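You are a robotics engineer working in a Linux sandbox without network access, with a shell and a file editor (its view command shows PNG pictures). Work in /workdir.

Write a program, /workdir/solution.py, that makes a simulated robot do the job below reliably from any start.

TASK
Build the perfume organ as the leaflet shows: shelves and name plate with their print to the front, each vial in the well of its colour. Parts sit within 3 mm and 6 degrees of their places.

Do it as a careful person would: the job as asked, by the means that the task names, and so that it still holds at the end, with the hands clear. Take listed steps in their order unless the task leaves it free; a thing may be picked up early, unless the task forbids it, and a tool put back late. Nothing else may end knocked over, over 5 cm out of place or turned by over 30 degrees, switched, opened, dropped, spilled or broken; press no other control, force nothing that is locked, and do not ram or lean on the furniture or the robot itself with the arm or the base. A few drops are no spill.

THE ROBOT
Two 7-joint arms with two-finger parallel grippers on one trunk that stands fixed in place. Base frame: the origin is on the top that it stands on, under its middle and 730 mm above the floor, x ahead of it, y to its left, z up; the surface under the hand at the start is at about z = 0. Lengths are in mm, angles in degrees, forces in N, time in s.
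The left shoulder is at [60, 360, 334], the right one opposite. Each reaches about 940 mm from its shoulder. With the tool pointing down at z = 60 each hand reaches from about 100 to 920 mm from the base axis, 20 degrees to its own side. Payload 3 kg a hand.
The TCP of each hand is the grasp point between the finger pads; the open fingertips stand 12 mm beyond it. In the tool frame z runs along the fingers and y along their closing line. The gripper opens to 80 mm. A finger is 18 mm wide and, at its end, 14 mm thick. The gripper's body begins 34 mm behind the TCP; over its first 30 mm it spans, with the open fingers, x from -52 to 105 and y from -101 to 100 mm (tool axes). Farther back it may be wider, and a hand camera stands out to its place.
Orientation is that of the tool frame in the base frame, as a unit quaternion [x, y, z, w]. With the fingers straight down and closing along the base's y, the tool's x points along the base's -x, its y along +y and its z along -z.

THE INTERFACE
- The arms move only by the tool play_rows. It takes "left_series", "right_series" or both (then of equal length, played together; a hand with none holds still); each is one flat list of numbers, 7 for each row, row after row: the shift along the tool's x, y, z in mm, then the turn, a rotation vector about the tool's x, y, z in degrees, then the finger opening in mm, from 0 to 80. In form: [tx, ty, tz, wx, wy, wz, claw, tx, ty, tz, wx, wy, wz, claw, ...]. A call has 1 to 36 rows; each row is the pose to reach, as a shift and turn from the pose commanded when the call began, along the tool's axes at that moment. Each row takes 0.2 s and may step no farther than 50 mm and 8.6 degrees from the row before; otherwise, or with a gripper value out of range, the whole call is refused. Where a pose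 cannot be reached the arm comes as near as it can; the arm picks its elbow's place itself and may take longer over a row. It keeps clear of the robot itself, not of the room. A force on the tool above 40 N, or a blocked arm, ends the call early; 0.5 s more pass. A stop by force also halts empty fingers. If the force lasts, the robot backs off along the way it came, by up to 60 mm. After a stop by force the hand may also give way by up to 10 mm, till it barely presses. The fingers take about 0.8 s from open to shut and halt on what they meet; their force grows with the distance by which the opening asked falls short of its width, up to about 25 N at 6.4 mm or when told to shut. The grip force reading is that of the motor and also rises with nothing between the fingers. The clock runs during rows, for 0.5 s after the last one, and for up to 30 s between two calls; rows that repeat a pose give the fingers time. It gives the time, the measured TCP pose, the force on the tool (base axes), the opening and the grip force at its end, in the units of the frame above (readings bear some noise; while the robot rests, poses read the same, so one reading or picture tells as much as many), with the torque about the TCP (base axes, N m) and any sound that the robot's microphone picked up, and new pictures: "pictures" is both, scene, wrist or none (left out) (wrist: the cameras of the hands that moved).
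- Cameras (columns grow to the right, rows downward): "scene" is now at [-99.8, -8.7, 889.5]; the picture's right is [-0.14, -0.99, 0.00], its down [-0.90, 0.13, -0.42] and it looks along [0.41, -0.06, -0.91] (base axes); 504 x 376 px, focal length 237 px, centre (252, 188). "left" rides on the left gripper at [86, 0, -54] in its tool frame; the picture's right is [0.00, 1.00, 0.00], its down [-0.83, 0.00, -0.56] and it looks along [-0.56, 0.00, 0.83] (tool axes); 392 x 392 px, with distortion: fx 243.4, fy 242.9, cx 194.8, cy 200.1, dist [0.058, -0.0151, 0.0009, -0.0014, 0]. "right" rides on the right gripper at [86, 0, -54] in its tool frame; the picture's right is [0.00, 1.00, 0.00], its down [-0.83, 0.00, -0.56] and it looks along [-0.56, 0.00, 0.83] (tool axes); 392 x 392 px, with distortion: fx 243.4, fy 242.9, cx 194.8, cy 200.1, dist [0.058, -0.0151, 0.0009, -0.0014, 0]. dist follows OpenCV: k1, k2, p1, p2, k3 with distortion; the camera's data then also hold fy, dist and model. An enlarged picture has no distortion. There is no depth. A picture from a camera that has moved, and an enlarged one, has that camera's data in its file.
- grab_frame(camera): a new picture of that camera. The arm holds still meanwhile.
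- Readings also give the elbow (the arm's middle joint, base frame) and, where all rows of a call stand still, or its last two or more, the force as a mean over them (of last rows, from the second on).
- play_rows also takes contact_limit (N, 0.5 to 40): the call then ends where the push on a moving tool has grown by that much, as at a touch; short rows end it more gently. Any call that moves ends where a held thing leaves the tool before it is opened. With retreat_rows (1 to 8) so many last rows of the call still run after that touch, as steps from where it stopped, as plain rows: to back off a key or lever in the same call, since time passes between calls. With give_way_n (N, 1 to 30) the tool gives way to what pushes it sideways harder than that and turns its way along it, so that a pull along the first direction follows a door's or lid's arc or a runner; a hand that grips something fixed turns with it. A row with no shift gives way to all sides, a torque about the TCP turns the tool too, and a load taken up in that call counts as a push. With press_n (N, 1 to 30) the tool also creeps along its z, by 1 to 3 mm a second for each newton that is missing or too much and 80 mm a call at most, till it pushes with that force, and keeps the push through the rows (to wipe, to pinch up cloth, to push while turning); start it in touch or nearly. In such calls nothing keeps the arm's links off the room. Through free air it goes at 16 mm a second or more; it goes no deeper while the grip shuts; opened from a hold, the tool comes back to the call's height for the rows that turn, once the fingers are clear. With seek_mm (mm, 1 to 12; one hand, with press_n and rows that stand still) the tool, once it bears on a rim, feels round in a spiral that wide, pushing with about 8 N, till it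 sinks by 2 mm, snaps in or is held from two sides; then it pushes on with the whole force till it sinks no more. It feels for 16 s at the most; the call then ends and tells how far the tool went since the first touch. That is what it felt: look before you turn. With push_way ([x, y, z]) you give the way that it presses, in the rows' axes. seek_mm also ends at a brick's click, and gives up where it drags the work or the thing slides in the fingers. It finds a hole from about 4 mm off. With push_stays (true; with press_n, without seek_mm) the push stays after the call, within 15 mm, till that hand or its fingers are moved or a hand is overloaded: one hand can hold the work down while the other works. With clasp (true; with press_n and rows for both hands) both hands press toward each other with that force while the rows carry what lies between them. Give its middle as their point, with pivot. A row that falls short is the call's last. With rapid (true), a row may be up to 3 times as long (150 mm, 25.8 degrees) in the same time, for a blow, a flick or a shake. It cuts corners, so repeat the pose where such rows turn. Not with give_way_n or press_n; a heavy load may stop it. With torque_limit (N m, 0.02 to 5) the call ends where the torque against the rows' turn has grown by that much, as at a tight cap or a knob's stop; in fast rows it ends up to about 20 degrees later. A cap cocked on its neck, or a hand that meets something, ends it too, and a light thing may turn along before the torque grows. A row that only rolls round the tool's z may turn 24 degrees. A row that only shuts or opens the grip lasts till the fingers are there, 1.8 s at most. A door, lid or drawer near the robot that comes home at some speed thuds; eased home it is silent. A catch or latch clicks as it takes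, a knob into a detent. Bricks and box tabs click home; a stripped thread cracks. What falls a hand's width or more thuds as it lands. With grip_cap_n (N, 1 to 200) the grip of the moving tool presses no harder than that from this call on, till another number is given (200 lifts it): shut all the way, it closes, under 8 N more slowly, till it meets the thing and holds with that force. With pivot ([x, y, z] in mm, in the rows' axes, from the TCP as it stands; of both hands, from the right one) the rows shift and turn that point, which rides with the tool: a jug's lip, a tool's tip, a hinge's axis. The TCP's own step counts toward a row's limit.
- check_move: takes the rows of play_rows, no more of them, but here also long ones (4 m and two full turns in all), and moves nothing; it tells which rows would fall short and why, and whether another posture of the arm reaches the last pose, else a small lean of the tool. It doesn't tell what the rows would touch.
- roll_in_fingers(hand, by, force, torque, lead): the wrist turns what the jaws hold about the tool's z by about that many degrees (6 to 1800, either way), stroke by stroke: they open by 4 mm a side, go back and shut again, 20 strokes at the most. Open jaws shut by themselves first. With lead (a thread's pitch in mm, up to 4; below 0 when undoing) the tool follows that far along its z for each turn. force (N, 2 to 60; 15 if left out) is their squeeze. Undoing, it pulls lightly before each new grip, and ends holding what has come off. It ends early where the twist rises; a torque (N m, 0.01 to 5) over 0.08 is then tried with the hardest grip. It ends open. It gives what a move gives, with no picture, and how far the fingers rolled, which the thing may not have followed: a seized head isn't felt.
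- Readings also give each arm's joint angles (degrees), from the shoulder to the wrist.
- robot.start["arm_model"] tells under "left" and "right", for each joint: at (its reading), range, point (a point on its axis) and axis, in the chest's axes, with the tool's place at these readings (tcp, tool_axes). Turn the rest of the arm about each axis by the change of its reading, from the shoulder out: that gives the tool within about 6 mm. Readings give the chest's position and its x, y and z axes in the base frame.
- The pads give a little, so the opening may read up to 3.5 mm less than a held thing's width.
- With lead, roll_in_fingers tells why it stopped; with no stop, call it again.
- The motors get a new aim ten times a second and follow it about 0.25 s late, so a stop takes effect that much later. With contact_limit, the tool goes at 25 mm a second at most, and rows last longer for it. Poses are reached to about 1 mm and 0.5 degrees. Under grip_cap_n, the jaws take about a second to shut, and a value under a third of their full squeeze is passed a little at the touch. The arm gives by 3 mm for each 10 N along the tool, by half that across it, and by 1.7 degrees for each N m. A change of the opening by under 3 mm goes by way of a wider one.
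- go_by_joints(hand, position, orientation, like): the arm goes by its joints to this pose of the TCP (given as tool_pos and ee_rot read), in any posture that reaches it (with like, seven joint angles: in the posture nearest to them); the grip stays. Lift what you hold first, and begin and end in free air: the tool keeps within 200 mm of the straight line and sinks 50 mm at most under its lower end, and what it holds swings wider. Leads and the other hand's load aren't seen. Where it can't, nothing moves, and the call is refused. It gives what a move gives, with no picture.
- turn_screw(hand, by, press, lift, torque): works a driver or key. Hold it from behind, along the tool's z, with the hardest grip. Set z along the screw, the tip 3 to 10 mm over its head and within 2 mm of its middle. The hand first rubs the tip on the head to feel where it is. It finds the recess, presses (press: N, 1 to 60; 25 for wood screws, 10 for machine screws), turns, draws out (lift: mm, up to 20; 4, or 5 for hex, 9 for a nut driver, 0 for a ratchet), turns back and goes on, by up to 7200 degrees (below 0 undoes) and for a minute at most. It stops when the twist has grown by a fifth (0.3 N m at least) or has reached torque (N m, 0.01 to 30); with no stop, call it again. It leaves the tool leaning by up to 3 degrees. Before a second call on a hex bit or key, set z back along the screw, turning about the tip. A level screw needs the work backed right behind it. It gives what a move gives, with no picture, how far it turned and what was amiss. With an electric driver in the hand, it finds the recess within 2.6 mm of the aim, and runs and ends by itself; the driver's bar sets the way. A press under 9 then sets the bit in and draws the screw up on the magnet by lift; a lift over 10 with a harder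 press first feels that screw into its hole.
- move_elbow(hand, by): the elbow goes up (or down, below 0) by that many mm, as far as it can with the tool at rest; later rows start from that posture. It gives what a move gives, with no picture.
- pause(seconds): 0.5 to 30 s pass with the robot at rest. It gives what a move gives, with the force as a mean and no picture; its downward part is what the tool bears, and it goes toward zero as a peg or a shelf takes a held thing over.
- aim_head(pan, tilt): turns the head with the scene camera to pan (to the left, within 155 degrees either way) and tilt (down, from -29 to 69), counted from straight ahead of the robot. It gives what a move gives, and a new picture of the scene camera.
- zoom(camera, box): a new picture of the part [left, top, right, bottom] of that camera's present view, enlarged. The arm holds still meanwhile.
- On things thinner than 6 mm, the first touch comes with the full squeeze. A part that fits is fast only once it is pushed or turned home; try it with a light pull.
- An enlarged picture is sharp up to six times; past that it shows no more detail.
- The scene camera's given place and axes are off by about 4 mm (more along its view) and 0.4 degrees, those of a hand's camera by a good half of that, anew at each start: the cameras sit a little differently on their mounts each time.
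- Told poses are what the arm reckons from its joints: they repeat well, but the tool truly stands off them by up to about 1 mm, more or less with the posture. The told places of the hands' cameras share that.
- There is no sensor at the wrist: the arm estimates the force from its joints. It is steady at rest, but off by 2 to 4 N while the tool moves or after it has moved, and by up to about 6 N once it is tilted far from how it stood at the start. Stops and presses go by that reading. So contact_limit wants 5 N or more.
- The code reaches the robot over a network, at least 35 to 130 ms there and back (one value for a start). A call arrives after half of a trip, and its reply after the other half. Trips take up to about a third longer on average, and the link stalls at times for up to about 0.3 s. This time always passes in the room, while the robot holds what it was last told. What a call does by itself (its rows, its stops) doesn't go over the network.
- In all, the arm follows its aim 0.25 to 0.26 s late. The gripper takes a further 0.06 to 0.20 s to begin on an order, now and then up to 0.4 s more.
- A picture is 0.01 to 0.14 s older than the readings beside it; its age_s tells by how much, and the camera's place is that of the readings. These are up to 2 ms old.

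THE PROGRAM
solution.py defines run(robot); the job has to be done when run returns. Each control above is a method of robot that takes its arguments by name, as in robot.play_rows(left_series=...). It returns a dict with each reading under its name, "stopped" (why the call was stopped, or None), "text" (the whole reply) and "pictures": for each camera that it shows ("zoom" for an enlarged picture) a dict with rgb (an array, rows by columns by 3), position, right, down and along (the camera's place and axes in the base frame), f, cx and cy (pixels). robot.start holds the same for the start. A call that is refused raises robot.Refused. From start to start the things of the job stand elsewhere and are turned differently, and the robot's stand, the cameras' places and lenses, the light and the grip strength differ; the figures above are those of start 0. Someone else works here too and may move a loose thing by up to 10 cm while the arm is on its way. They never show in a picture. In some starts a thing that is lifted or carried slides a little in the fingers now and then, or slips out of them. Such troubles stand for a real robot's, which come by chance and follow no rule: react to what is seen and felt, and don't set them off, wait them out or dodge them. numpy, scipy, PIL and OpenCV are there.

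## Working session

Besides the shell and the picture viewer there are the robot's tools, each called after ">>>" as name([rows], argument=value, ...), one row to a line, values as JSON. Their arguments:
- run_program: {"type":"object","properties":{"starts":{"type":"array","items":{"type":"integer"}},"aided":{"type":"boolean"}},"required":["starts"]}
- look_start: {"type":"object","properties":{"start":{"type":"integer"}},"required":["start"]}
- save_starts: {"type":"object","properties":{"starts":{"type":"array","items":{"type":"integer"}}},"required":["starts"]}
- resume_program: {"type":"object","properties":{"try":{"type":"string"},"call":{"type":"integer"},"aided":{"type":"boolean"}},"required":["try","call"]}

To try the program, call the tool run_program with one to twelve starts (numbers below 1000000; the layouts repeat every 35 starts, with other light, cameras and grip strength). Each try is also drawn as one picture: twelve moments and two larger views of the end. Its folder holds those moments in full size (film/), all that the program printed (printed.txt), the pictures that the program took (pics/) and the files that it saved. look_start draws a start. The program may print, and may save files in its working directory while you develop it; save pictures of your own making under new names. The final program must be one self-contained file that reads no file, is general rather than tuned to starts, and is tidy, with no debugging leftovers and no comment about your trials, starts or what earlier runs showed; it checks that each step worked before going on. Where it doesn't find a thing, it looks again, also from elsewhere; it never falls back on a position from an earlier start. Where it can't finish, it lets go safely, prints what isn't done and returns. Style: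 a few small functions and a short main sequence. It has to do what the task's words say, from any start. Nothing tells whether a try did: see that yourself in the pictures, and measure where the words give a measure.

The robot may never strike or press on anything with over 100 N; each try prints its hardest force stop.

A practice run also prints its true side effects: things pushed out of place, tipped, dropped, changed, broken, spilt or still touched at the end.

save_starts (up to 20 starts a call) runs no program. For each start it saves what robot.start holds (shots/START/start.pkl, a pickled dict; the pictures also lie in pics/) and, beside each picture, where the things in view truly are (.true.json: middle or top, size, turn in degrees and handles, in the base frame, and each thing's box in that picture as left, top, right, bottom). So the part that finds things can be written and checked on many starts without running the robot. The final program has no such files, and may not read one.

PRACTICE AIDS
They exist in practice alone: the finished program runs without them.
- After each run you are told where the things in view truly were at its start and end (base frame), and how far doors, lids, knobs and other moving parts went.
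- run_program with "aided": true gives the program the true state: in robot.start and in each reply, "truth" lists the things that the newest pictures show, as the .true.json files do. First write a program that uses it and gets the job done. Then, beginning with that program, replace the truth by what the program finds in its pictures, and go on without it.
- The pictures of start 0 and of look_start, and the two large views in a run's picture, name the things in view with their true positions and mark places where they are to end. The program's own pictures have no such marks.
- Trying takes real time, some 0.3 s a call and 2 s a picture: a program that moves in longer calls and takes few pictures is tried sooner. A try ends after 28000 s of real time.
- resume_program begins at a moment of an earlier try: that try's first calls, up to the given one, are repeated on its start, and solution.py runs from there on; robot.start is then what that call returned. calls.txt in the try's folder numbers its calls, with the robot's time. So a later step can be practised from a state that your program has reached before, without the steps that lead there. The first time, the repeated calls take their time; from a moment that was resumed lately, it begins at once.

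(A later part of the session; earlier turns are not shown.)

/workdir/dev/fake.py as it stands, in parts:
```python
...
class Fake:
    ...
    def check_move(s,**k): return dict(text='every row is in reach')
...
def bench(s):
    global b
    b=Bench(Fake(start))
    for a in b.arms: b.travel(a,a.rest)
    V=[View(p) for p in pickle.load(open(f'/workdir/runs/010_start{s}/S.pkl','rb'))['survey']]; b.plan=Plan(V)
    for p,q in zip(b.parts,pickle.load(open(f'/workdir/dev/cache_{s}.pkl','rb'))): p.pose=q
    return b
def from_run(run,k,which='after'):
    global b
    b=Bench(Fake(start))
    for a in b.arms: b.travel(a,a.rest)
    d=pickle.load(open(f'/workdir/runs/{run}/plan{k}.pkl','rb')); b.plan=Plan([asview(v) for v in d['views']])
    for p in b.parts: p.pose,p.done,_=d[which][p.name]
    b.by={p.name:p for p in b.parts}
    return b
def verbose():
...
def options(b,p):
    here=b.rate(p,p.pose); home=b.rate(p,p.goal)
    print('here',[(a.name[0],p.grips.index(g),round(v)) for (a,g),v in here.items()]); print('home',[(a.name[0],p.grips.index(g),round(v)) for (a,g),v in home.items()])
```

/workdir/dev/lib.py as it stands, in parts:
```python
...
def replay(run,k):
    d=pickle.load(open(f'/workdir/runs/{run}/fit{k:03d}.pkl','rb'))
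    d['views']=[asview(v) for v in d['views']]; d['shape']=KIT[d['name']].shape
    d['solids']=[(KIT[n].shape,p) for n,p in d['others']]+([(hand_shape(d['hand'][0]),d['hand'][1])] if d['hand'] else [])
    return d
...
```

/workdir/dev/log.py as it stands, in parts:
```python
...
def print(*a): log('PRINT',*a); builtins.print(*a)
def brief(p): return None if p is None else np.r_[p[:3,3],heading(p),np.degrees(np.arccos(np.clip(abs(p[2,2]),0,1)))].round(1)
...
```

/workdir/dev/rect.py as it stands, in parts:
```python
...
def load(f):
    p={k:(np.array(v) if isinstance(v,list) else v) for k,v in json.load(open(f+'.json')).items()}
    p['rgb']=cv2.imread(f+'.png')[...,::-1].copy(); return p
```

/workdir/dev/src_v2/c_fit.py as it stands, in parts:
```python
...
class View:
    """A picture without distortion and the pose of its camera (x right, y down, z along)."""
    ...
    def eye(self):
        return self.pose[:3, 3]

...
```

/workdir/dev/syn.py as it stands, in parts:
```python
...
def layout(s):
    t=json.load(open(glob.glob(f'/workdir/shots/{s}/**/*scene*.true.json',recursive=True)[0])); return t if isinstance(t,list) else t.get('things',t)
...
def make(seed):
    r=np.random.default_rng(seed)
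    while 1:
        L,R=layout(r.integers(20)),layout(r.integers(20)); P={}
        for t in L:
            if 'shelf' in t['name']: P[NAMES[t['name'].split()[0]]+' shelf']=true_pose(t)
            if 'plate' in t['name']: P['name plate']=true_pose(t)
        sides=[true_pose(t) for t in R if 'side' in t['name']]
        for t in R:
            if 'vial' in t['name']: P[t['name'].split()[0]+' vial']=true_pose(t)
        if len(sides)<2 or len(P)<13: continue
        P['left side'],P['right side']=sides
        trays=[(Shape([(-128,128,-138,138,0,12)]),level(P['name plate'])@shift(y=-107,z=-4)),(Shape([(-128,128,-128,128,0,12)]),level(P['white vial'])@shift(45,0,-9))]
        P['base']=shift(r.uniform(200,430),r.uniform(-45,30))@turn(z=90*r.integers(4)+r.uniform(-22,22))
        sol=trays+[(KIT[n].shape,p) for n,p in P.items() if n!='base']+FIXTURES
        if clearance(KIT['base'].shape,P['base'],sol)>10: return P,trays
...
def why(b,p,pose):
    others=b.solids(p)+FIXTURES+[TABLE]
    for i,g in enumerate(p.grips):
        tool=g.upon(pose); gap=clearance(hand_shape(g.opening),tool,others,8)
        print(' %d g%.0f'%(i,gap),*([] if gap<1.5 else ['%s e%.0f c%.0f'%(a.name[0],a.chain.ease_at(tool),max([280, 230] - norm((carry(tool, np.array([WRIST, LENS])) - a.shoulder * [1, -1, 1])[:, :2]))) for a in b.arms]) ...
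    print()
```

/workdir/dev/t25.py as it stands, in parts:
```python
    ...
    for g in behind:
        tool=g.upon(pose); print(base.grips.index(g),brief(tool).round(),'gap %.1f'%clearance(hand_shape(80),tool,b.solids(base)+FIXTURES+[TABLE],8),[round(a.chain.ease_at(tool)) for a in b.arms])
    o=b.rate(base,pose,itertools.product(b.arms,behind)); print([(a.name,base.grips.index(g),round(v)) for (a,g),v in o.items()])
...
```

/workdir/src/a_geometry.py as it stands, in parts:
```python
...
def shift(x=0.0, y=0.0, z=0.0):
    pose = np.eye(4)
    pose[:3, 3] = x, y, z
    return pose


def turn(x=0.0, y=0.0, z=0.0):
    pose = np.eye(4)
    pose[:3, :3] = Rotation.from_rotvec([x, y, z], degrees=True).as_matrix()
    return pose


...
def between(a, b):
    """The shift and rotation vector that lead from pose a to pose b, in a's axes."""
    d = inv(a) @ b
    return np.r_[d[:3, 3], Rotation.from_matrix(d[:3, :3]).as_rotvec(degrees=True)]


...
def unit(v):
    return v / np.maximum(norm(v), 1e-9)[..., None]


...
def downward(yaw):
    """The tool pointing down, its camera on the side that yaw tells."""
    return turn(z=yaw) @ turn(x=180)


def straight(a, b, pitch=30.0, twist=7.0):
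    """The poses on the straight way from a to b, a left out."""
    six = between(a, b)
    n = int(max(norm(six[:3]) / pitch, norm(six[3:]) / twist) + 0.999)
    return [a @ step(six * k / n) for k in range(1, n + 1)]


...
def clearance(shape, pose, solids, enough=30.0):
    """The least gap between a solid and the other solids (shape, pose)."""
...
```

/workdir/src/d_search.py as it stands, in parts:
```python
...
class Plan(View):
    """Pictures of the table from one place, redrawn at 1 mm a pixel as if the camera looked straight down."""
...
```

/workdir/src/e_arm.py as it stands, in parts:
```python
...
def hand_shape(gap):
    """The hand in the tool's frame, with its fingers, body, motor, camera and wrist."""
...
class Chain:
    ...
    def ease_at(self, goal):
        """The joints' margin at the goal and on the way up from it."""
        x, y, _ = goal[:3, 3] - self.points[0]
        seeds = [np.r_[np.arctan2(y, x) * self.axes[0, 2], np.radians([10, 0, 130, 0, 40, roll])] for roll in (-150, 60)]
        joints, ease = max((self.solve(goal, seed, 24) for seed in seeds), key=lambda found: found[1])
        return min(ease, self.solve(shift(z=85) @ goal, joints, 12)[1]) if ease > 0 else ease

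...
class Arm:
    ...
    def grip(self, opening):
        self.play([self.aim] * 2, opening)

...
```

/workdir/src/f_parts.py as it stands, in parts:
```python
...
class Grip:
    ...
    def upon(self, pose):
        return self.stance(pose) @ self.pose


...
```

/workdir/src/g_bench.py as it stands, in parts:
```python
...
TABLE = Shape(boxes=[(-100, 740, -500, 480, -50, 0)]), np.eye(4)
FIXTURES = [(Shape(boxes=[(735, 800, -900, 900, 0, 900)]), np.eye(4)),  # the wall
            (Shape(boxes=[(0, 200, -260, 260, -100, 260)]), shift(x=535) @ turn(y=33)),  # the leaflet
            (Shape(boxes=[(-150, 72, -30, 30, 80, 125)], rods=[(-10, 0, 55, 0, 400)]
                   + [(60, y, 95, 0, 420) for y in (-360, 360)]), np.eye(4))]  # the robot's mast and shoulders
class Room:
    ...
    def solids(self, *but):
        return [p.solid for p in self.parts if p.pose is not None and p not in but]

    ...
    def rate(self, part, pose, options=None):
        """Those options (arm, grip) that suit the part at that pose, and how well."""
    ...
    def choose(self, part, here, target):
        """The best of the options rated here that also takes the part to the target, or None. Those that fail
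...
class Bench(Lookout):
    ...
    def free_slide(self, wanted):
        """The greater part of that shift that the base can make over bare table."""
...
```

View /workdir/dev/m2.png

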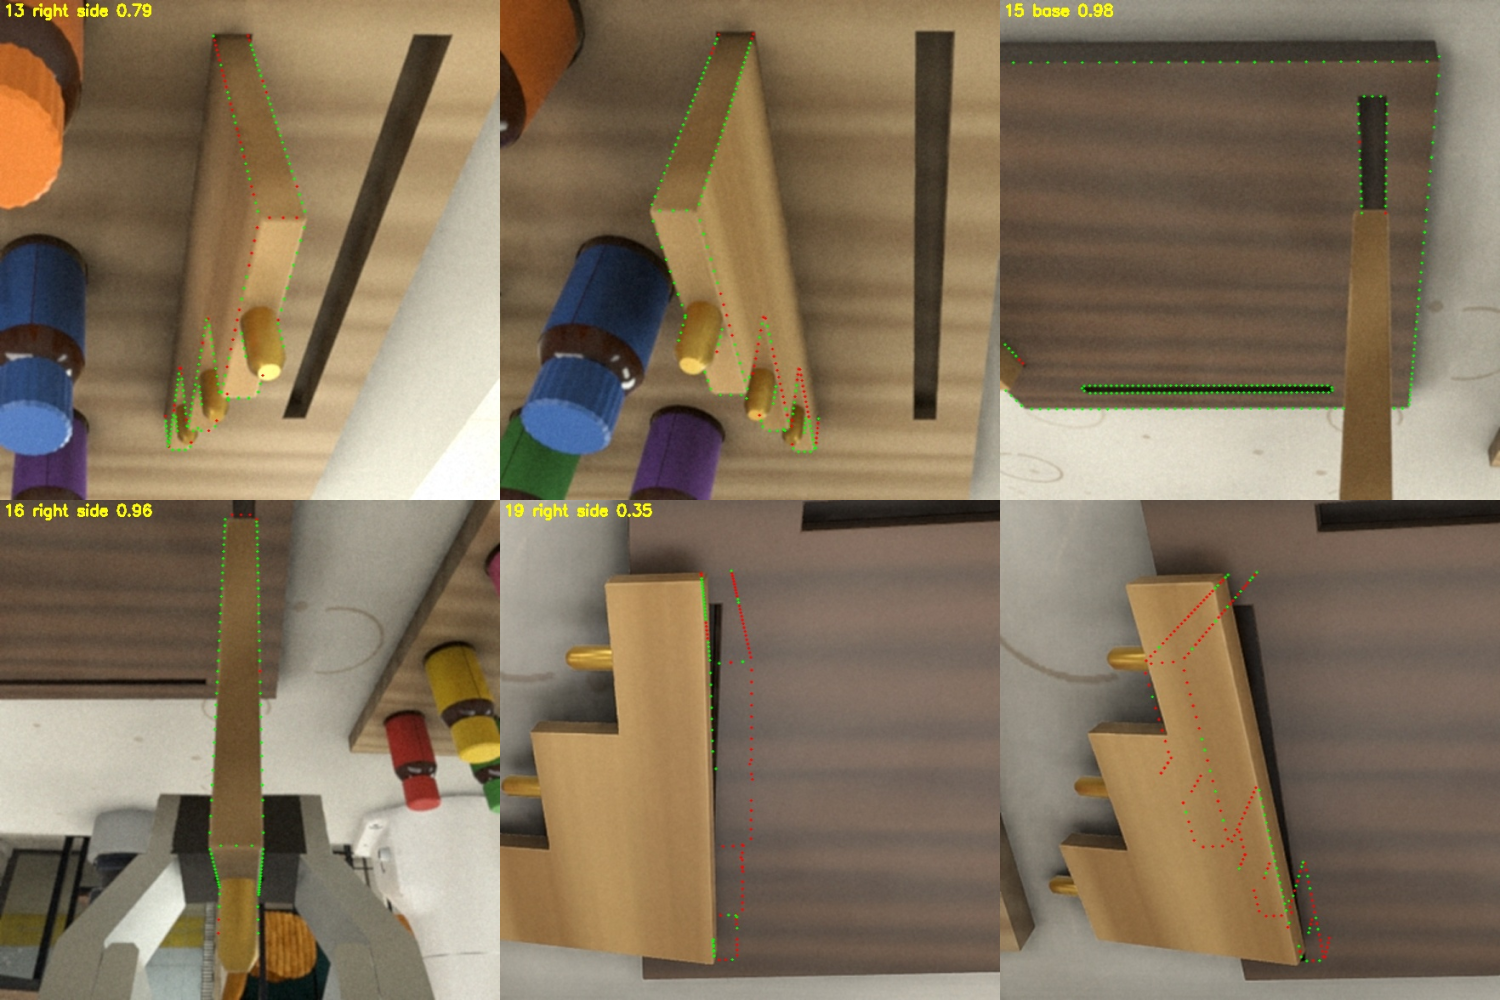

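View /workdir/dev/m.png

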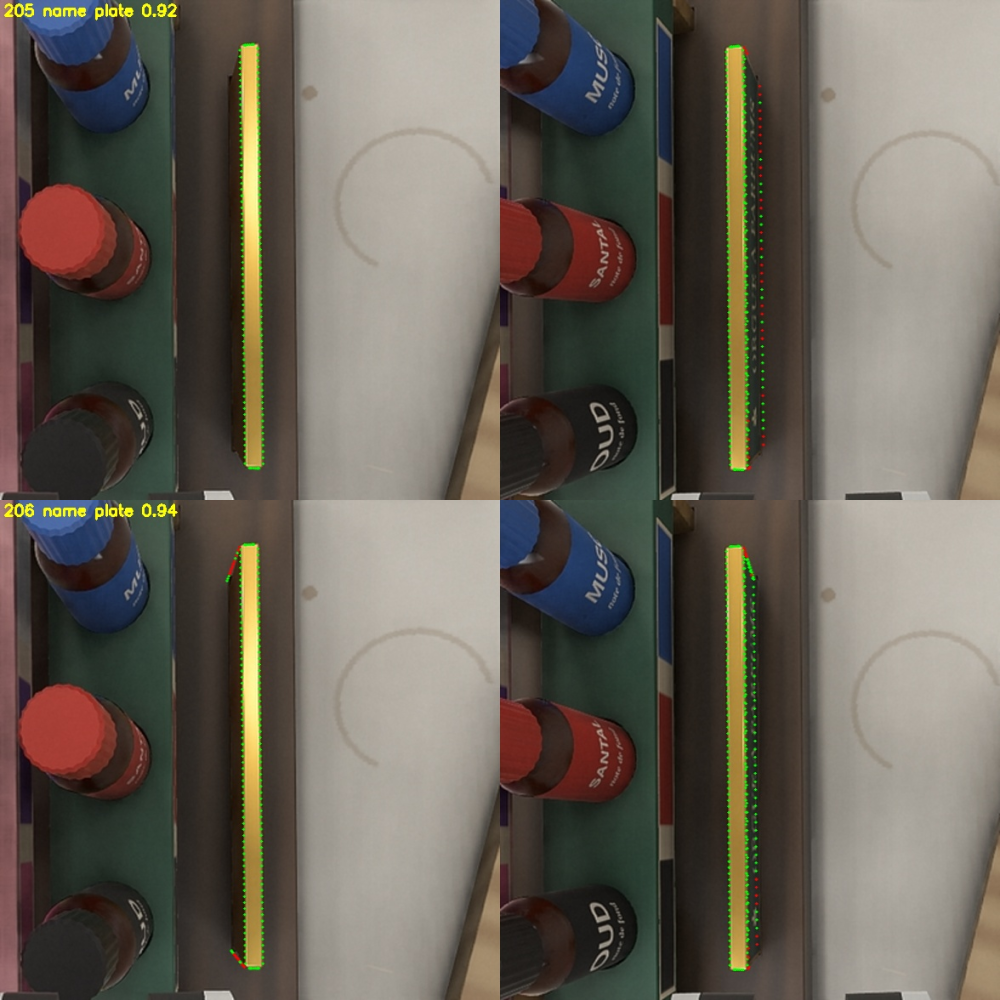

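```bash
cd /workdir; grep -B7 -A3 "PRINT the cream shelf does not" runs/027_start5/log.txt | cut -c1-200; grep -B12 -A8 "PRINT the red vial" runs/027_start8/log.txt | cut -c1-200; cd dev; cat > t26.py <<'E'
from syn import *
import importlib
b=from_run('027_start5',1); base=b.base; pose=base.pose
wanted = 350 - 35 * pose[1, 0] - pose[0, 3]
slides=[b.free_slide(wanted * np.array([1, slope, 0])) for slope in (0, -0.15, 0.15)]; print(slides)
slide=max(slides,key=lambda s:abs(s[0]))
behind = {grip: aside for grip in base.grips for at in [(pose @ grip.pose - pose)[:3, 3]] if at @ slide < 0 and (aside := abs(np.cross(at, unit(slide))[2])) < 45}
for g in behind:
    tool=g.upon(pose); print(base.grips.index(g),brief(tool).round(),'gap %.1f'%clearance(hand_shape(80),tool,b.solids(base)+FIXTURES+[TABLE],8),[round(a.chain.ease_at(tool)) for a in b.arms])
o=b.rate(base,pose,itertools.product(b.arms,behind)); print([(a.name,base.grips.index(g),round(v)) for (a,g),v in o.items()])
b=from_run('027_start5',4); p=b.by['name plate']; options(b,p); why(b,p,p.goal)
for s in range(20):
    print([(t['centre'],t['size'],t['yaw']) for t in layout(s) if 'leaflet' in t['name']],end=' ')
E
python3 t26.py
```

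```text
 357  235 #141     r 11 {'contact_limit': 5} [351.0, 13.6, 116.0] gap 27.0 F [-2.6, -1.4, 1.0] stopped in row 5 (right hand): touch err [ 0.6 -0.5 10.5]  
 358  236 #142     r 2  [350.0, 13.5, 116.3] gap 42.1 F [-2.8, -0.3, 0.2]  err [-1.  -0.1  0.3]  
 360  238 #143     r 6  [350.1, 14.0, 146.1] gap 42.1 F [-1.5, 1.2, 0.4]  err [-0.4  0.1 -0. ]  
 361  239 #145     r 3  [353.6, -20.9, 191.0] gap 42.1 F [-0.7, 0.0, 0.4]  err [ 0.5 -0.1 -1. ]  
 364  241 #148     r 3  [346.8, 48.8, 192.2] gap 42.1 F [-3.1, -0.7, 1.1]  err [-0.8 -0.2  0.1]  
 365  241 #149   fit 40 cream shelf 0.99 d [-0.49 -0.9   7.27 -0.11  4.06 -0.2 ] at [351.4 -14.4  95.6  94.3   4.1]
 365  241 #149   fit 41 cream shelf 0.99 d [-0.49 -0.9  -6.72 -0.1   4.06 -0.2 ] at [351.4 -14.4  95.6  94.3   4.1]
 365  241 #149 PRINT the cream shelf does not sit right
 365  241 #149 survey 3
 373  248 #151     r 31  [220.7, -800.4, 419.3] gap 42.1 F [-0.5, 0.8, 1.5]  err [ 0.7 -0.4 -0.7]  [-12, -27, -49, 123, -20, 77, 7]
 407  248 #155 install cream shelf
 837  617 #505     l 3  [290.5, -201.0, 116.6] gap 34.1 F [-2.0, 1.5, 4.5]  err [ 0.2 -0.   0. ]  
 838  617 #506   fit 163 red vial 0.92 d [-0.42 -0.93  0.36  0.14 -0.22 -0.  ] at [ 286.7 -199.1    9.   -98.7    1.4]
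 840  619 #507     l 5  [288.6, -199.7, 86.4] gap 34.1 F [-0.7, 1.3, 4.1]  err [0.1 0.  0.4]  
 841  621 #508     l 7 {'contact_limit': 7} [288.2, -199.8, 71.9] gap 34.1 F [0.2, 0.5, 3.9]  err [-0.  -0.2 -0.1]  
 843  622 #509     l 2  [288.1, -199.8, 71.9] gap 19.8 F [0.1, 0.1, 4.1]  err [-0.1 -0.1 -0. ]  
 846  624 #510     l 7  [287.7, -199.4, 101.5] gap 19.8 F [-0.5, 1.7, -1.3]  err [-0.5  0.4 -0.4]  
 846  624 #510 put left
 852  629 #512     l 19  [310.5, 4.7, 172.2] gap 19.8 F [0.0, 1.2, 2.5]  err [-0.2 -0.3  0.8]  [-8, -6, 64, 149, 10, 34, -49]
 853  629 #513   fit 164 teal shelf 0.96 d [-0.19 -0.15  0.01 -0.06 -0.08 -0.06] at [ 311.     5.2   32.5 -166.3    0.1]
 855  629 #514   fit 165 red vial 0.93 d [ 0.28  0.53  0.47  0.77 -0.18 -0.  ] at [ 311.2    4.7  109.5 -166.2    0.8]
 855  629 #514   fit 166 red vial 0.97 d [ 0.35  0.67  1.16  1.62 -0.46  0.  ] at [ 311.2    4.5  110.2 -166.2    1.7]
 855  629 #514   fit 167 red vial 0.98 d [ 0.34  0.67  1.27  1.76 -0.5   0.  ] at [ 311.2    4.5  110.3 -166.2    1.8]
 855  629 #514 PRINT the red vial lies badly in the hand
 856  631 #515     l 2  [310.5, 4.7, 172.1] gap 19.8 F [-0.5, 1.3, 2.2]  err [-0.1 -0.2  0.3]  
 856  631 #515 survey 2
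 861  634 #517     l 14  [469.6, 380.4, 229.9] gap 19.8 F [-0.4, -0.8, 1.7]  err [-0.2  0.4 -0.1]  [-36, -17, 34, 151, 13, 44, -54]
 903  634 #521   NOTE red vial [ 470.2  380.4  168.1 -111.6    1.5] False
 903  634 #521 install red vial
 903  634 #521 route red vial
 945  634 #526   -> left [   0.35    0.99   61.77   -1.48   -1.4  -109.96] ('NOTE spot', array([470.,  50.,   0., 135.,   0.]))
 945  634 #526 set_down left
[array([-95.81,  -0.  ,  -0.  ]), array([-95.81,  14.37,  -0.  ]), array([-95.81, -14.37,  -0.  ])]
60 [518.   2.  16.   6. 180.   0.] gap -42.8 [54, 54]
61 [ 518.    2.   16. -174.  180.    0.] gap 2.7 [54, 54]
62 [518.   2.  16.   6. 176.  -0.] gap 0.9 [35, 30]
63 [ 518.    2.   16. -174.  176.    0.] gap 1.5 [35, 30]
64 [521. -28.  16.   6. 180.   0.] gap -45.3 [58, 51]
65 [ 521.  -28.   16. -174.  180.    0.] gap 0.2 [58, 51]
66 [521. -28.  16.   6. 176.  -0.] gap -1.6 [38, 27]
67 [ 521.  -28.   16. -174.  176.    0.] gap 1.0 [38, 27]
68 [515.  31.  16.   6. 180.   0.] gap -40.3 [49, 58]
69 [ 515.   31.   16. -174.  180.    0.] gap 4.1 [49, 58]
70 [515.  31.  16.   6. 176.  -0.] gap 1.5 [31, 33]
71 [ 515.   31.   16. -174.  176.    0.] gap 1.5 [31, 33]
[('left', 61, 19), ('left', 69, 20), ('right', 61, 19), ('right', 69, 20)]
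here [('l', 1, 24)]
home []
 0 g-13; 1 g-31;
[] [] [] [] [] [] [] [] [] [] [] [] [] [] [] [] [] [] [] [] 
```

```bash
cd /workdir; sed -n '6,7p;21,34p' runs/027_start5/log.txt | cut -c1-230; cd dev; cat >> t26.py <<'E'
print()
b=from_run('027_start5',1); base=b.base; pose=base.pose; verbose()
o=b.rate(base,pose,itertools.product(b.arms,behind)); print([(a.name,base.grips.index(g),round(v)) for (a,g),v in b.rate(base,shift(*slide)@pose,o).items()])
print(b.choose(base,o,shift(*slide)@pose))
E
python3 t26.py | tail -n +19 | cut -c1-200;  grep -B16 "PRINT the cream shelf does not" ../runs/027_start5/log.txt | head -10| cut -c1-200
```

```text
  77   14 #15   seen base [411.   -9.3  -1.9  95.7   0. ] True
  77   14 #15   seen left side [ 358.9 -385.7    3.5  -92.6    0.6] False
  77   14 #15   seen name plate [481.4 263.5   3.7 -90.9   2.3] False
 107   52 #19     l 34  [522.5, -33.2, 100.2] gap 79.9 F [-0.2, 0.1, 1.5]  err [ 0.6  0.1 -0.9]  [25, 30, 16, 114, -13, 37, 55]
 109   54 #22     l 3  [514.9, 37.0, 101.5] gap 79.9 F [-0.3, -0.6, 1.1]  err [-0.1  0.7  0.4]  
 111   54 #23   fit 1 base 1.00 d [-0.18 -3.31  1.85 -0.22 -0.18 -0.14] at [414.3  -9.1  -0.1  95.6   0.3]
 112   56 #25     l 3  [521.6, 1.6, 62.5] gap 79.9 F [-0.7, -0.1, 0.3]  err [-0.2  0.2 -0.4]  
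 116   59 #26     l 16 {'contact_limit': 7} [522.3, 1.2, 30.5] gap 79.9 F [-0.3, 0.7, 1.6] stopped in row 13 (left hand): touch err [ 0.5 -0.2 12.6]  
 116   59 #26 survey 2
 123   66 #28     l 33  [224.5, 800.7, 422.9] gap 79.9 F [0.2, -0.1, 0.6]  err [4.5 0.7 2.9]  [-34, -19, -31, 122, -10, 75, -1]
 156   66 #32 install left side
 156   66 #32 route left side
 174   66 #34   -> right [  0.    33.    75.   -15.69 -15.69 -89.  ] 
 177  101 #36     r 16  [390.9, -422.2, 163.2] gap 24.0 F [0.0, -1.0, 3.8]  err [-0.  -0.4 -0.2]  [-3, -8, -6, 153, -4, 55, -4]
 179  103 #39     r 3  [394.3, -351.6, 162.8] gap 24.0 F [-3.1, -0.9, 2.8]  err [ 0.2  0.2 -0.2]  
 181  103 #40   fit 2 left side 0.87 d [0.64 3.66 1.33 0.75 0.25 0.19] at [ 362.6 -386.5    4.8  -92.4    0.3]
 342  228 #136     r 3  [350.6, 14.1, 135.0] gap 27.0 F [-1.6, -0.6, 1.5]  err [ 0.1  0.2 -0.2]  
 344  228 #137   fit 34 base 0.87 d [ 0.07  1.06 -0.19 -0.02 -0.03  0.03] at [408.5  -9.1  -0.   95.5   0. ]
 344  228 #137   fit 35 left side 0.58 d [ 0.34 -0.66  0.   -0.03 -0.02 -0.11] at [ 401.5 -104.2    5.8   95.3    0.2]
 344  228 #137   fit 36 right side 0.95 d [-0.08 -0.88  0.13  0.02  0.06  0.05] at [386.7  84.6   6.6  95.9   0.2]
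 346  228 #138   fit 37 cream shelf 1.00 d [-0.03  0.16  0.1   0.   -0.01  0.05] at [350.7 -13.9 116.2  94.5   0.1]
 346  228 #138   fit 38 cream shelf 1.00 d [-0.03  0.19  0.12  0.02 -0.    0.04] at [350.7 -13.9 116.2  94.5   0.1]
 346  228 #138   fit 39 cream shelf 1.00 d [-0.03  0.22  0.14  0.05  0.01  0.03] at [350.6 -13.9 116.2  94.5   0.1]
 349  231 #139     r 5  [350.6, 14.0, 124.0] gap 27.0 F [-2.4, 0.3, 2.7]  err [ 0.2 -0.1 -0. ]  
 354  233 #140     r 10 {'contact_limit': 5} [350.3, 14.0, 117.3] gap 27.0 F [-1.6, -2.3, 1.1] stopped in row 10 (right hand): touch err [-0.1 -0.1  2.3]  
 357  235 #141     r 11 {'contact_limit': 5} [351.0, 13.6, 116.0] gap 27.0 F [-2.6, -1.4, 1.0] stopped in row 5 (right hand): touch err [ 0.6 -0.5 10.5]  Traceback (most recent call last):
  File "/workdir/dev/t26.py", line 16, in <module>
    o=b.rate(base,pose,itertools.product(b.arms,behind)); print([(a.name,base.grips.index(g),round(v)) for (a,g),v in b.rate(base,shift(*slide)@pose,o).items()])
                                                                         ~~~~~~~~~~~~~~~~^^^
ValueError: Grip(pose=array([[   0.,    1.,    0.,   -0.],
       [   1.,   -0.,   -0., -108.],
       [   0.,    0.,   -1.,   18.],
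       [   0.,    0.,    0.,    1.]]), width=80, opening=80, cost=0.0, corner=None, righting=0.0) is not in list
```

```bash
cd /workdir; grep -h -o '"name": "[^"]*leaflet[^}]*}' -r shots/*/ --include=*.true.json | cut -c1-200 | sort | uniq | head -24; python3 - <<'E'
import cv2,numpy as np
a=cv2.imread('/workdir/runs/027_start5/fit001.jpg'); b=cv2.imread('/workdir/runs/027_start5/plan1.jpg')
a=cv2.resize(a,None,fx=1080/a.shape[1],fy=1080/a.shape[1])
cv2.imwrite('/workdir/dev/m.png',np.vstack([b[:420],a]))
E
```

```text
(no output)
```

View /workdir/dev/m.png

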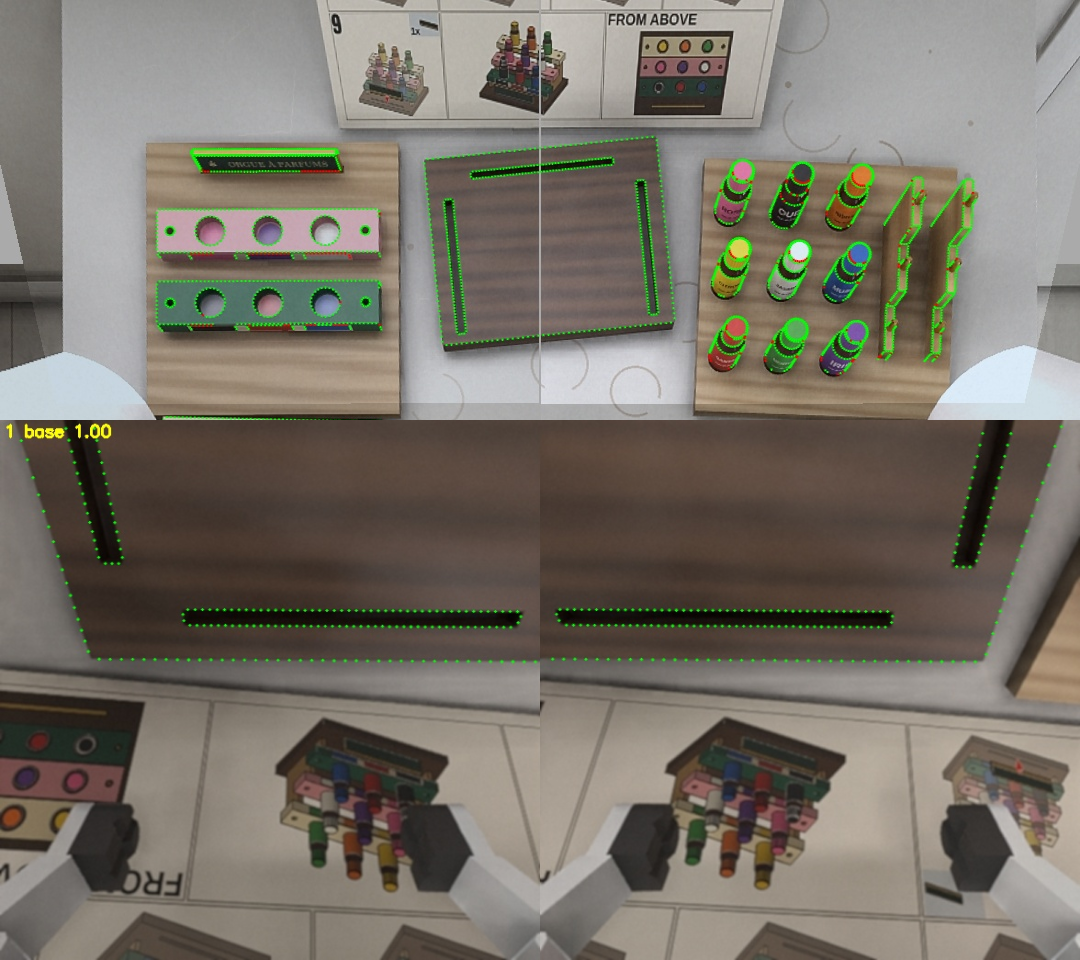

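```bash
cd /workdir/dev; cat > t27.py <<'E'
from lib import *
d=replay('027_start5',1); V=d['views']
sift=cv2.SIFT_create(); K=[sift.detectAndCompute(cv2.resize(cv2.cvtColor(v.rgb.astype(np.uint8),cv2.COLOR_RGB2GRAY),None,fx=2,fy=2),None) for v in V]
def ray(v,px): return unit(v.pose[:3,:3]@np.r_[(np.array(px)-v.centre)/v.f,1])
P=[]
for m,n in cv2.BFMatcher().knnMatch(K[0][1],K[1][1],2):
    if m.distance<.7*n.distance:
        a,b=(ray(v,(np.array(k[0][i].pt)+.5)/2) for v,k,i in zip(V,K,(m.queryIdx,m.trainIdx)))
        t,r,*_=np.linalg.lstsq(np.c_[a,-b],V[1].eye-V[0].eye,rcond=None)
        if r[0]<.5: P.append(V[0].eye+t[0]*a)
P=np.array(P); P=P[P[:,0]>515]; print(len(P),P.min(0),P.max(0))
A=np.c_[np.ones(len(P)),P[:,2],P[:,1]]; w=np.ones(len(P))
for _ in range(8): c=np.linalg.lstsq(A*w[:,None],P[:,0]*w,rcond=None)[0]; w=1/(1+(A@c-P[:,0])**2)
print('x = ',c,np.degrees(np.arctan(c[1])),np.median(abs(A@c-P[:,0])))
# lower edge
v=V[0]; col=v.rgb[:,196].mean(1); print(v.size,[(i,int(col[i])) for i in range(165,235,3)])
for row in range(180,225,5):
    r=ray(v,(196,row)); t=(c[0]+c[1]*v.eye[2]-v.eye[0])/(r[0]-c[1]*r[2]); print(row,v.eye+t*r)
for s in range(20):
    try: plan=Plan([View(p) for p in pickle.load(open(f'/workdir/runs/010_start{s}/S.pkl','rb'))['survey']])
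    except Exception as e: continue
    g=plan.rgb[90:170,440:640].mean(2); g=np.median(g,1); dg=np.diff(g); print(s,660-90-np.argsort(dg)[:3],end='; ')
E
python3 t27.py
```

```text
33 [543.15 -23.56  19.79] [582.39  24.08  94.48]
x =  [530.48   0.56  -0.  ] 29.20541979108466 0.22923078290978083
[392 392] [(165, 57), (168, 63), (171, 67), (174, 81), (177, 98), (180, 105), (183, 108), (186, 109), (189, 110), (192, 95), (195, 68), (198, 96), (201, 113), (204, 115), (207, 97), (210, 122), (213, 123), (216, 125), (219, 126), (222, 128), (225, 131), (228, 134), (231, 136), (234, 136)]
180 [526.37 -32.04  -7.36]
185 [528.44 -31.84  -3.65]
190 [530.47 -31.64  -0.02]
195 [532.46 -31.45   3.54]
200 [534.41 -31.26   7.03]
205 [536.32 -31.08  10.45]
210 [538.2 -30.9  13.8]
215 [540.04 -30.72  17.09]
220 [541.84 -30.55  20.32]
3 [525 528 524]; 4 [540 539 550]; 5 [513 542 533]; 6 [561 551 552]; 8 [526 567 525]; 10 [536 537 546]; 12 [520 555 519]; 14 [506 542 543]; 15 [551 541 552]; 19 [506 538 507]; 
```

```bash
cd /workdir; cat src/a_geometry.py > solution.py; cat >> solution.py <<'E'
def run(robot):
    S={}
    def read(r):
        p=shift(*r['left_tool_pos']); p[:3,:3]=Rotation.from_quat(r['left_ee_rot']).as_matrix(); S['p']=p
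    def go(goal,pitch=20,**k):
        rows=[v for p in straight(S['p'],goal,pitch) for v in [*between(S['p'],p),80]]
        r=robot.play_rows(left_series=[float(v) for v in rows],**k); read(r)
        print(r['left_tool_pos'],r['left_ft_force'],r['stopped'] and r['stopped'][:60])
    read(robot.start)
    base=shift(414.3,-9.1,0)@turn(z=95.6)
    tool=base@shift(0,-72-3.6,16+14.56)@turn(z=90)@turn(y=23)@downward(180)
    go(shift(z=40)@tool); go(shift(z=8)@tool,8); go(shift(z=-5)@tool,1,contact_limit=5)
    robot.grab_frame(camera='left')
    t=S['p']
    for k in range(1,5): go(shift(-25*k,0,-1.5)@t,4,contact_limit=30)
    robot.grab_frame(camera='left')
    go(shift(z=30)@S['p'],8)
E
```

```text
(no output)
```

>>> resume_program(try="027_start5", call=23)

```text
start 5: the program crashed; ended at 60 s after 3 calls; force stops 0; side effects: none; picture: runs/028_start5/film.png
truly, at the start (base frame, mm): organ base middle [414.0, -9.0, 8.0], turned 95.0 degrees; stepped side middle [364.0, -341.0, 52.0], turned -92.0 degrees; stepped side middle [362.0, -387.0, 52.0], turned -92.0 degrees; green organ shelf middle [348.0, 265.0, 20.0], turned -90.0 degrees; black essence vial middle [440.0, -241.0, 43.0], turned -92.0 degrees; red essence vial middle [299.0, -180.0, 43.0], turned -92.0 degrees; blue essence vial middle [366.0, -293.0, 43.0], turned -92.0 degrees; pink organ shelf middle [418.0, 265.0, 20.0], turned -90.0 degrees; pink essence vial middle [443.0, -186.0, 43.0], turned -92.0 degrees; purple essence vial middle [294.0, -290.0, 43.0], turned -92.0 degrees; white essence vial middle [368.0, -238.0, 43.0], turned -92.0 degrees; cream organ shelf middle [218.0, 265.0, 8.0], turned -92.0 degrees; yellow essence vial middle [371.0, -183.0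, 43.0], turned -92.0 degrees; orange essence vial middle [438.0, -296.0, 43.0], turned -92.0 degrees; green essence vial middle [296.0, -235.0, 43.0], turned -92.0 degrees; name plate middle [488.0, 265.0, 21.0], turned -90.0 degrees
truly, at the end (base frame, mm): organ base middle [414.0, -9.0, 8.0], turned 95.0 degrees; stepped side middle [364.0, -341.0, 52.0], turned -92.0 degrees; stepped side middle [362.0, -387.0, 52.0], turned -92.0 degrees; green organ shelf middle [348.0, 265.0, 20.0], turned -90.0 degrees; black essence vial middle [440.0, -241.0, 43.0], turned -92.0 degrees; red essence vial middle [299.0, -180.0, 43.0], turned -92.0 degrees; blue essence vial middle [366.0, -293.0, 43.0], turned -92.0 degrees; pink organ shelf middle [418.0, 265.0, 20.0], turned -90.0 degrees; pink essence vial middle [443.0, -186.0, 43.0], turned -92.0 degrees; purple essence vial middle [294.0, -290.0, 43.0], turned -92.0 degrees; white essence vial middle [368.0, -238.0, 43.0], turned -92.0 degrees; cream organ shelf middle [218.0, 265.0, 8.0], turned -92.0 degrees; yellow essence vial middle [371.0, -183.0, 43.0], turned -92.0 degrees; orange essence vial middle [438.0, -296.0, 43.0], turned -92.0 degrees; green essence vial middle [296.0, -235.0, 43.0], turned -92.0 degrees; name plate middle [488.0, 265.0, 21.0], turned -90.0 degrees
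[496.4, 7.9, 80.0] [0.6, 1.2, 0.5] None
[496.5, 8.2, 79.8] [1.1, 0.3, 1.2] None
Traceback (most recent call last):
  File "solution.py", line 172, in run
    go(shift(z=40)@tool); go(shift(z=8)@tool,8); go(shift(z=-5)@tool,1,contact_limit=5)
                                                 ~~^^^^^^^^^^^^^^^^^^^^^^^^^^^^^^^^^^^^
  File "solution.py", line 167, in go
    r=robot.play_rows(left_series=[float(v) for v in rows],**k); read(r)
Refused: series must be a list of 7 to 252 entries
```

```bash
cd /workdir; python3 - <<'E'
s=open('solution.py').read()
s=s.replace("    go(shift(z=40)@tool);","""    go(shift(-60,0,30)@S['p']); p=S['p']
    for sgn in (1,-1):
        q=p@turn(z=sgn*100)
        if 'every row' in robot.check_move(left_series=[0,0,0,0,0,sgn*90.,80,0,0,0,0,0,sgn*179.,80])['text']: go(q); break
    go(shift(-20,0,70)@tool)
    go(shift(z=40)@tool);""")
open('solution.py','w').write(s)
E
```

```text
(no output)
```

>>> resume_program(try="027_start5", call=23)

```text
start 5: the program ran to its end; ended at 78 s after 14 calls; force stops 0; side effects: none; picture: runs/029_start5/film.png
truly, at the start (base frame, mm): organ base middle [414.0, -9.0, 8.0], turned 95.0 degrees; stepped side middle [364.0, -341.0, 52.0], turned -92.0 degrees; stepped side middle [362.0, -387.0, 52.0], turned -92.0 degrees; green organ shelf middle [348.0, 265.0, 20.0], turned -90.0 degrees; black essence vial middle [440.0, -241.0, 43.0], turned -92.0 degrees; red essence vial middle [299.0, -180.0, 43.0], turned -92.0 degrees; blue essence vial middle [366.0, -293.0, 43.0], turned -92.0 degrees; pink organ shelf middle [418.0, 265.0, 20.0], turned -90.0 degrees; pink essence vial middle [443.0, -186.0, 43.0], turned -92.0 degrees; purple essence vial middle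 [294.0, -290.0, 43.0], turned -92.0 degrees; white essence vial middle [368.0, -238.0, 43.0], turned -92.0 degrees; cream organ shelf middle [218.0, 265.0, 8.0], turned -92.0 degrees; yellow essence vial middle [371.0, -183.0, 43.0], turned -92.0 degrees; orange essence vial middle [438.0, -296.0, 43.0], turned -92.0 degrees; green essence vial middle [296.0, -235.0, 43.0], turned -92.0 degrees; name plate middle [488.0, 265.0, 21.0], turned -90.0 degrees
truly, at the end (base frame, mm): organ base middle [323.0, -23.0, 8.0], turned 105.0 degrees; stepped side middle [364.0, -344.0, 52.0], turned -91.0 degrees; stepped side middle [363.0, -390.0, 52.0], turned -91.0 degrees; green organ shelf middle [348.0, 265.0, 20.0], turned -90.0 degrees; black essence vial middle [438.0, -243.0, 43.0], turned -91.0 degrees; red essence vial middle [295.0, -184.0, 43.0], turned -91.0 degrees; blue essence vial middle [365.0, -296.0, 43.0], turned -91.0 degrees; pink organ shelf middle [418.0, 265.0, 20.0], turned -90.0 degrees; pink essence vial middle [439.0, -188.0, 43.0], turned -91.0 degrees; purple essence vial middle [293.0, -294.0, 43.0], turned -91.0 degrees; white essence vial middle [366.0, -241.0, 43.0], turned -91.0 degrees; cream organ shelf middle [218.0, 265.0, 8.0], turned -92.0 degrees; yellow essence vial middle [367.0, -186.0, 43.0], turned -91.0 degrees; orange essence vial middle [437.0, -298.0, 43.0], turned -91.0 degrees; green essence vial middle [294.0, -239.0, 43.0], turned -91.0 degrees; name plate middle [488.0, 265.0, 21.0], turned -90.0 degrees
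[455.2, 36.6, 131.5] [0.0, -0.5, 0.0] None
[455.3, 36.4, 131.2] [0.7, -1.0, 2.0] None
[469.9, -0.9, 100.3] [-0.3, -1.4, 0.2] None
[489.1, -1.9, 70.6] [0.0, 0.0, 1.1] None
[489.3, -1.5, 38.6] [0.4, -1.1, 1.6] None
[489.4, -1.8, 29.3] [-0.2, 1.1, 1.5] stopped in row 12 (left hand): the force on the tool changed
[467.7, -1.1, 30.4] [6.6, 2.0, 5.4] None
[441.0, -2.5, 30.5] [9.7, 1.0, 9.5] None
[415.6, -2.1, 30.3] [10.1, 3.5, 19.0] None
[386.3, -2.9, 30.1] [4.3, 0.4, 19.9] None
[383.3, -2.3, 51.0] [0.4, -1.5, -0.1] None
```

```bash
cd /workdir; cat src/a_geometry.py > solution.py; cat >> solution.py <<'E'
def run(robot):
    S={}
    def read(r):
        p=shift(*r['left_tool_pos']); p[:3,:3]=Rotation.from_quat(r['left_ee_rot']).as_matrix(); S['p']=p
    def go(goal,pitch=20,**k):
        rows=[v for p in straight(S['p'],goal,pitch)+[goal]*k.pop('hold',1) for v in [*between(S['p'],p),0]]
        r=robot.play_rows(left_series=[float(v) for v in rows],**k); read(r)
        print(r['left_tool_pos'],r['left_ft_force'],r['left_moment'],r['stopped'] and r['stopped'][:60])
    read(robot.start)
    base=shift(414.3,-9.1,0)@turn(z=95.6)
    tool=shift(-40)@base@shift(0,0,28)@turn(z=90)@downward(0)
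    go(shift(z=40)@tool); go(shift(z=8)@tool,8); go(shift(z=-5)@tool,1,contact_limit=5)
    go(S['p'],hold=6,press_n=16)
    go(shift(-96)@S['p'],4,press_n=16)
    robot.grab_frame(camera='left')
    go(shift(z=30)@S['p'],8)
E
```

```text
(no output)
```

>>> resume_program(try="027_start5", call=23)

```text
start 5: the program ran to its end; ended at 66 s after 7 calls; force stops 1, the hardest at 40 N; side effects: none; picture: runs/030_start5/film.png
truly, at the start (base frame, mm): organ base middle [414.0, -9.0, 8.0], turned 95.0 degrees; stepped side middle [364.0, -341.0, 52.0], turned -92.0 degrees; stepped side middle [362.0, -387.0, 52.0], turned -92.0 degrees; green organ shelf middle [348.0, 265.0, 20.0], turned -90.0 degrees; black essence vial middle [440.0, -241.0, 43.0], turned -92.0 degrees; red essence vial middle [299.0, -180.0, 43.0], turned -92.0 degrees; blue essence vial middle [366.0, -293.0, 43.0], turned -92.0 degrees; pink organ shelf middle [418.0, 265.0, 20.0], turned -90.0 degrees; pink essence vial middle [443.0, -186.0, 43.0], turned -92.0 degrees; purple essence vial middle [294.0, -290.0, 43.0], turned -92.0 degrees; white essence vial middle [368.0, -238.0, 43.0], turned -92.0 degrees; cream organ shelf middle [218.0, 265.0, 8.0], turned -92.0 degrees; yellow essence vial middle [371.0, -183.0, 43.0], turned -92.0 degrees; orange essence vial middle [438.0, -296.0, 43.0], turned -92.0 degrees; green essence vial middle [296.0, -235.0, 43.0], turned -92.0 degrees; name plate middle [488.0, 265.0, 21.0], turned -90.0 degrees
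truly, at the end (base frame, mm): organ base middle [403.0, -6.0, 8.0], turned 99.0 degrees; stepped side middle [364.0, -341.0, 52.0], turned -92.0 degrees; stepped side middle [362.0, -387.0, 52.0], turned -92.0 degrees; green organ shelf middle [348.0, 265.0, 20.0], turned -90.0 degrees; black essence vial middle [440.0, -241.0, 43.0], turned -92.0 degrees; red essence vial middle [299.0, -180.0, 43.0], turned -92.0 degrees; blue essence vial middle [366.0, -293.0, 43.0], turned -92.0 degrees; pink organ shelf middle [418.0, 265.0, 20.0], turned -90.0 degrees; pink essence vial middle [443.0, -186.0, 43.0], turned -92.0 degrees; purple essence vial middle [294.0, -290.0, 43.0], turned -92.0 degrees; white essence vial middle [368.0, -238.0, 43.0], turned -92.0 degrees; cream organ shelf middle [218.0, 265.0, 8.0], turned -92.0 degrees; yellow essence vial middle [371.0, -183.0, 43.0], turned -92.0 degrees; orange essence vial middle [438.0, -296.0, 43.0], turned -92.0 degrees; green essence vial middle [296.0, -235.0, 43.0], turned -92.0 degrees; name plate middle [488.0, 265.0, 21.0], turned -90.0 degrees
[374.5, -8.8, 67.9] [1.2, 0.7, -0.2] [-0.09, 0.01, 0.1] None
[374.1, -8.4, 36.1] [-1.2, -0.7, 2.4] [0.04, -0.19, -0.06] None
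[374.2, -9.0, 28.2] [-1.1, -0.5, 1.3] [0.05, -0.14, 0.01] stopped in row 12 (left hand): the force on the tool changed
[374.2, -9.0, 28.2] [-4.7, 4.3, 17.9] [0.16, -0.03, 0.0] None
[359.4, -9.8, 28.3] [-0.4, -1.5, -0.3] [0.2, -0.18, -0.02] stopped in row 6 (left hand): the force on the tool passed i
[359.4, -10.0, 58.6] [0.0, 0.1, 0.1] [-0.03, -0.16, -0.15] None
```

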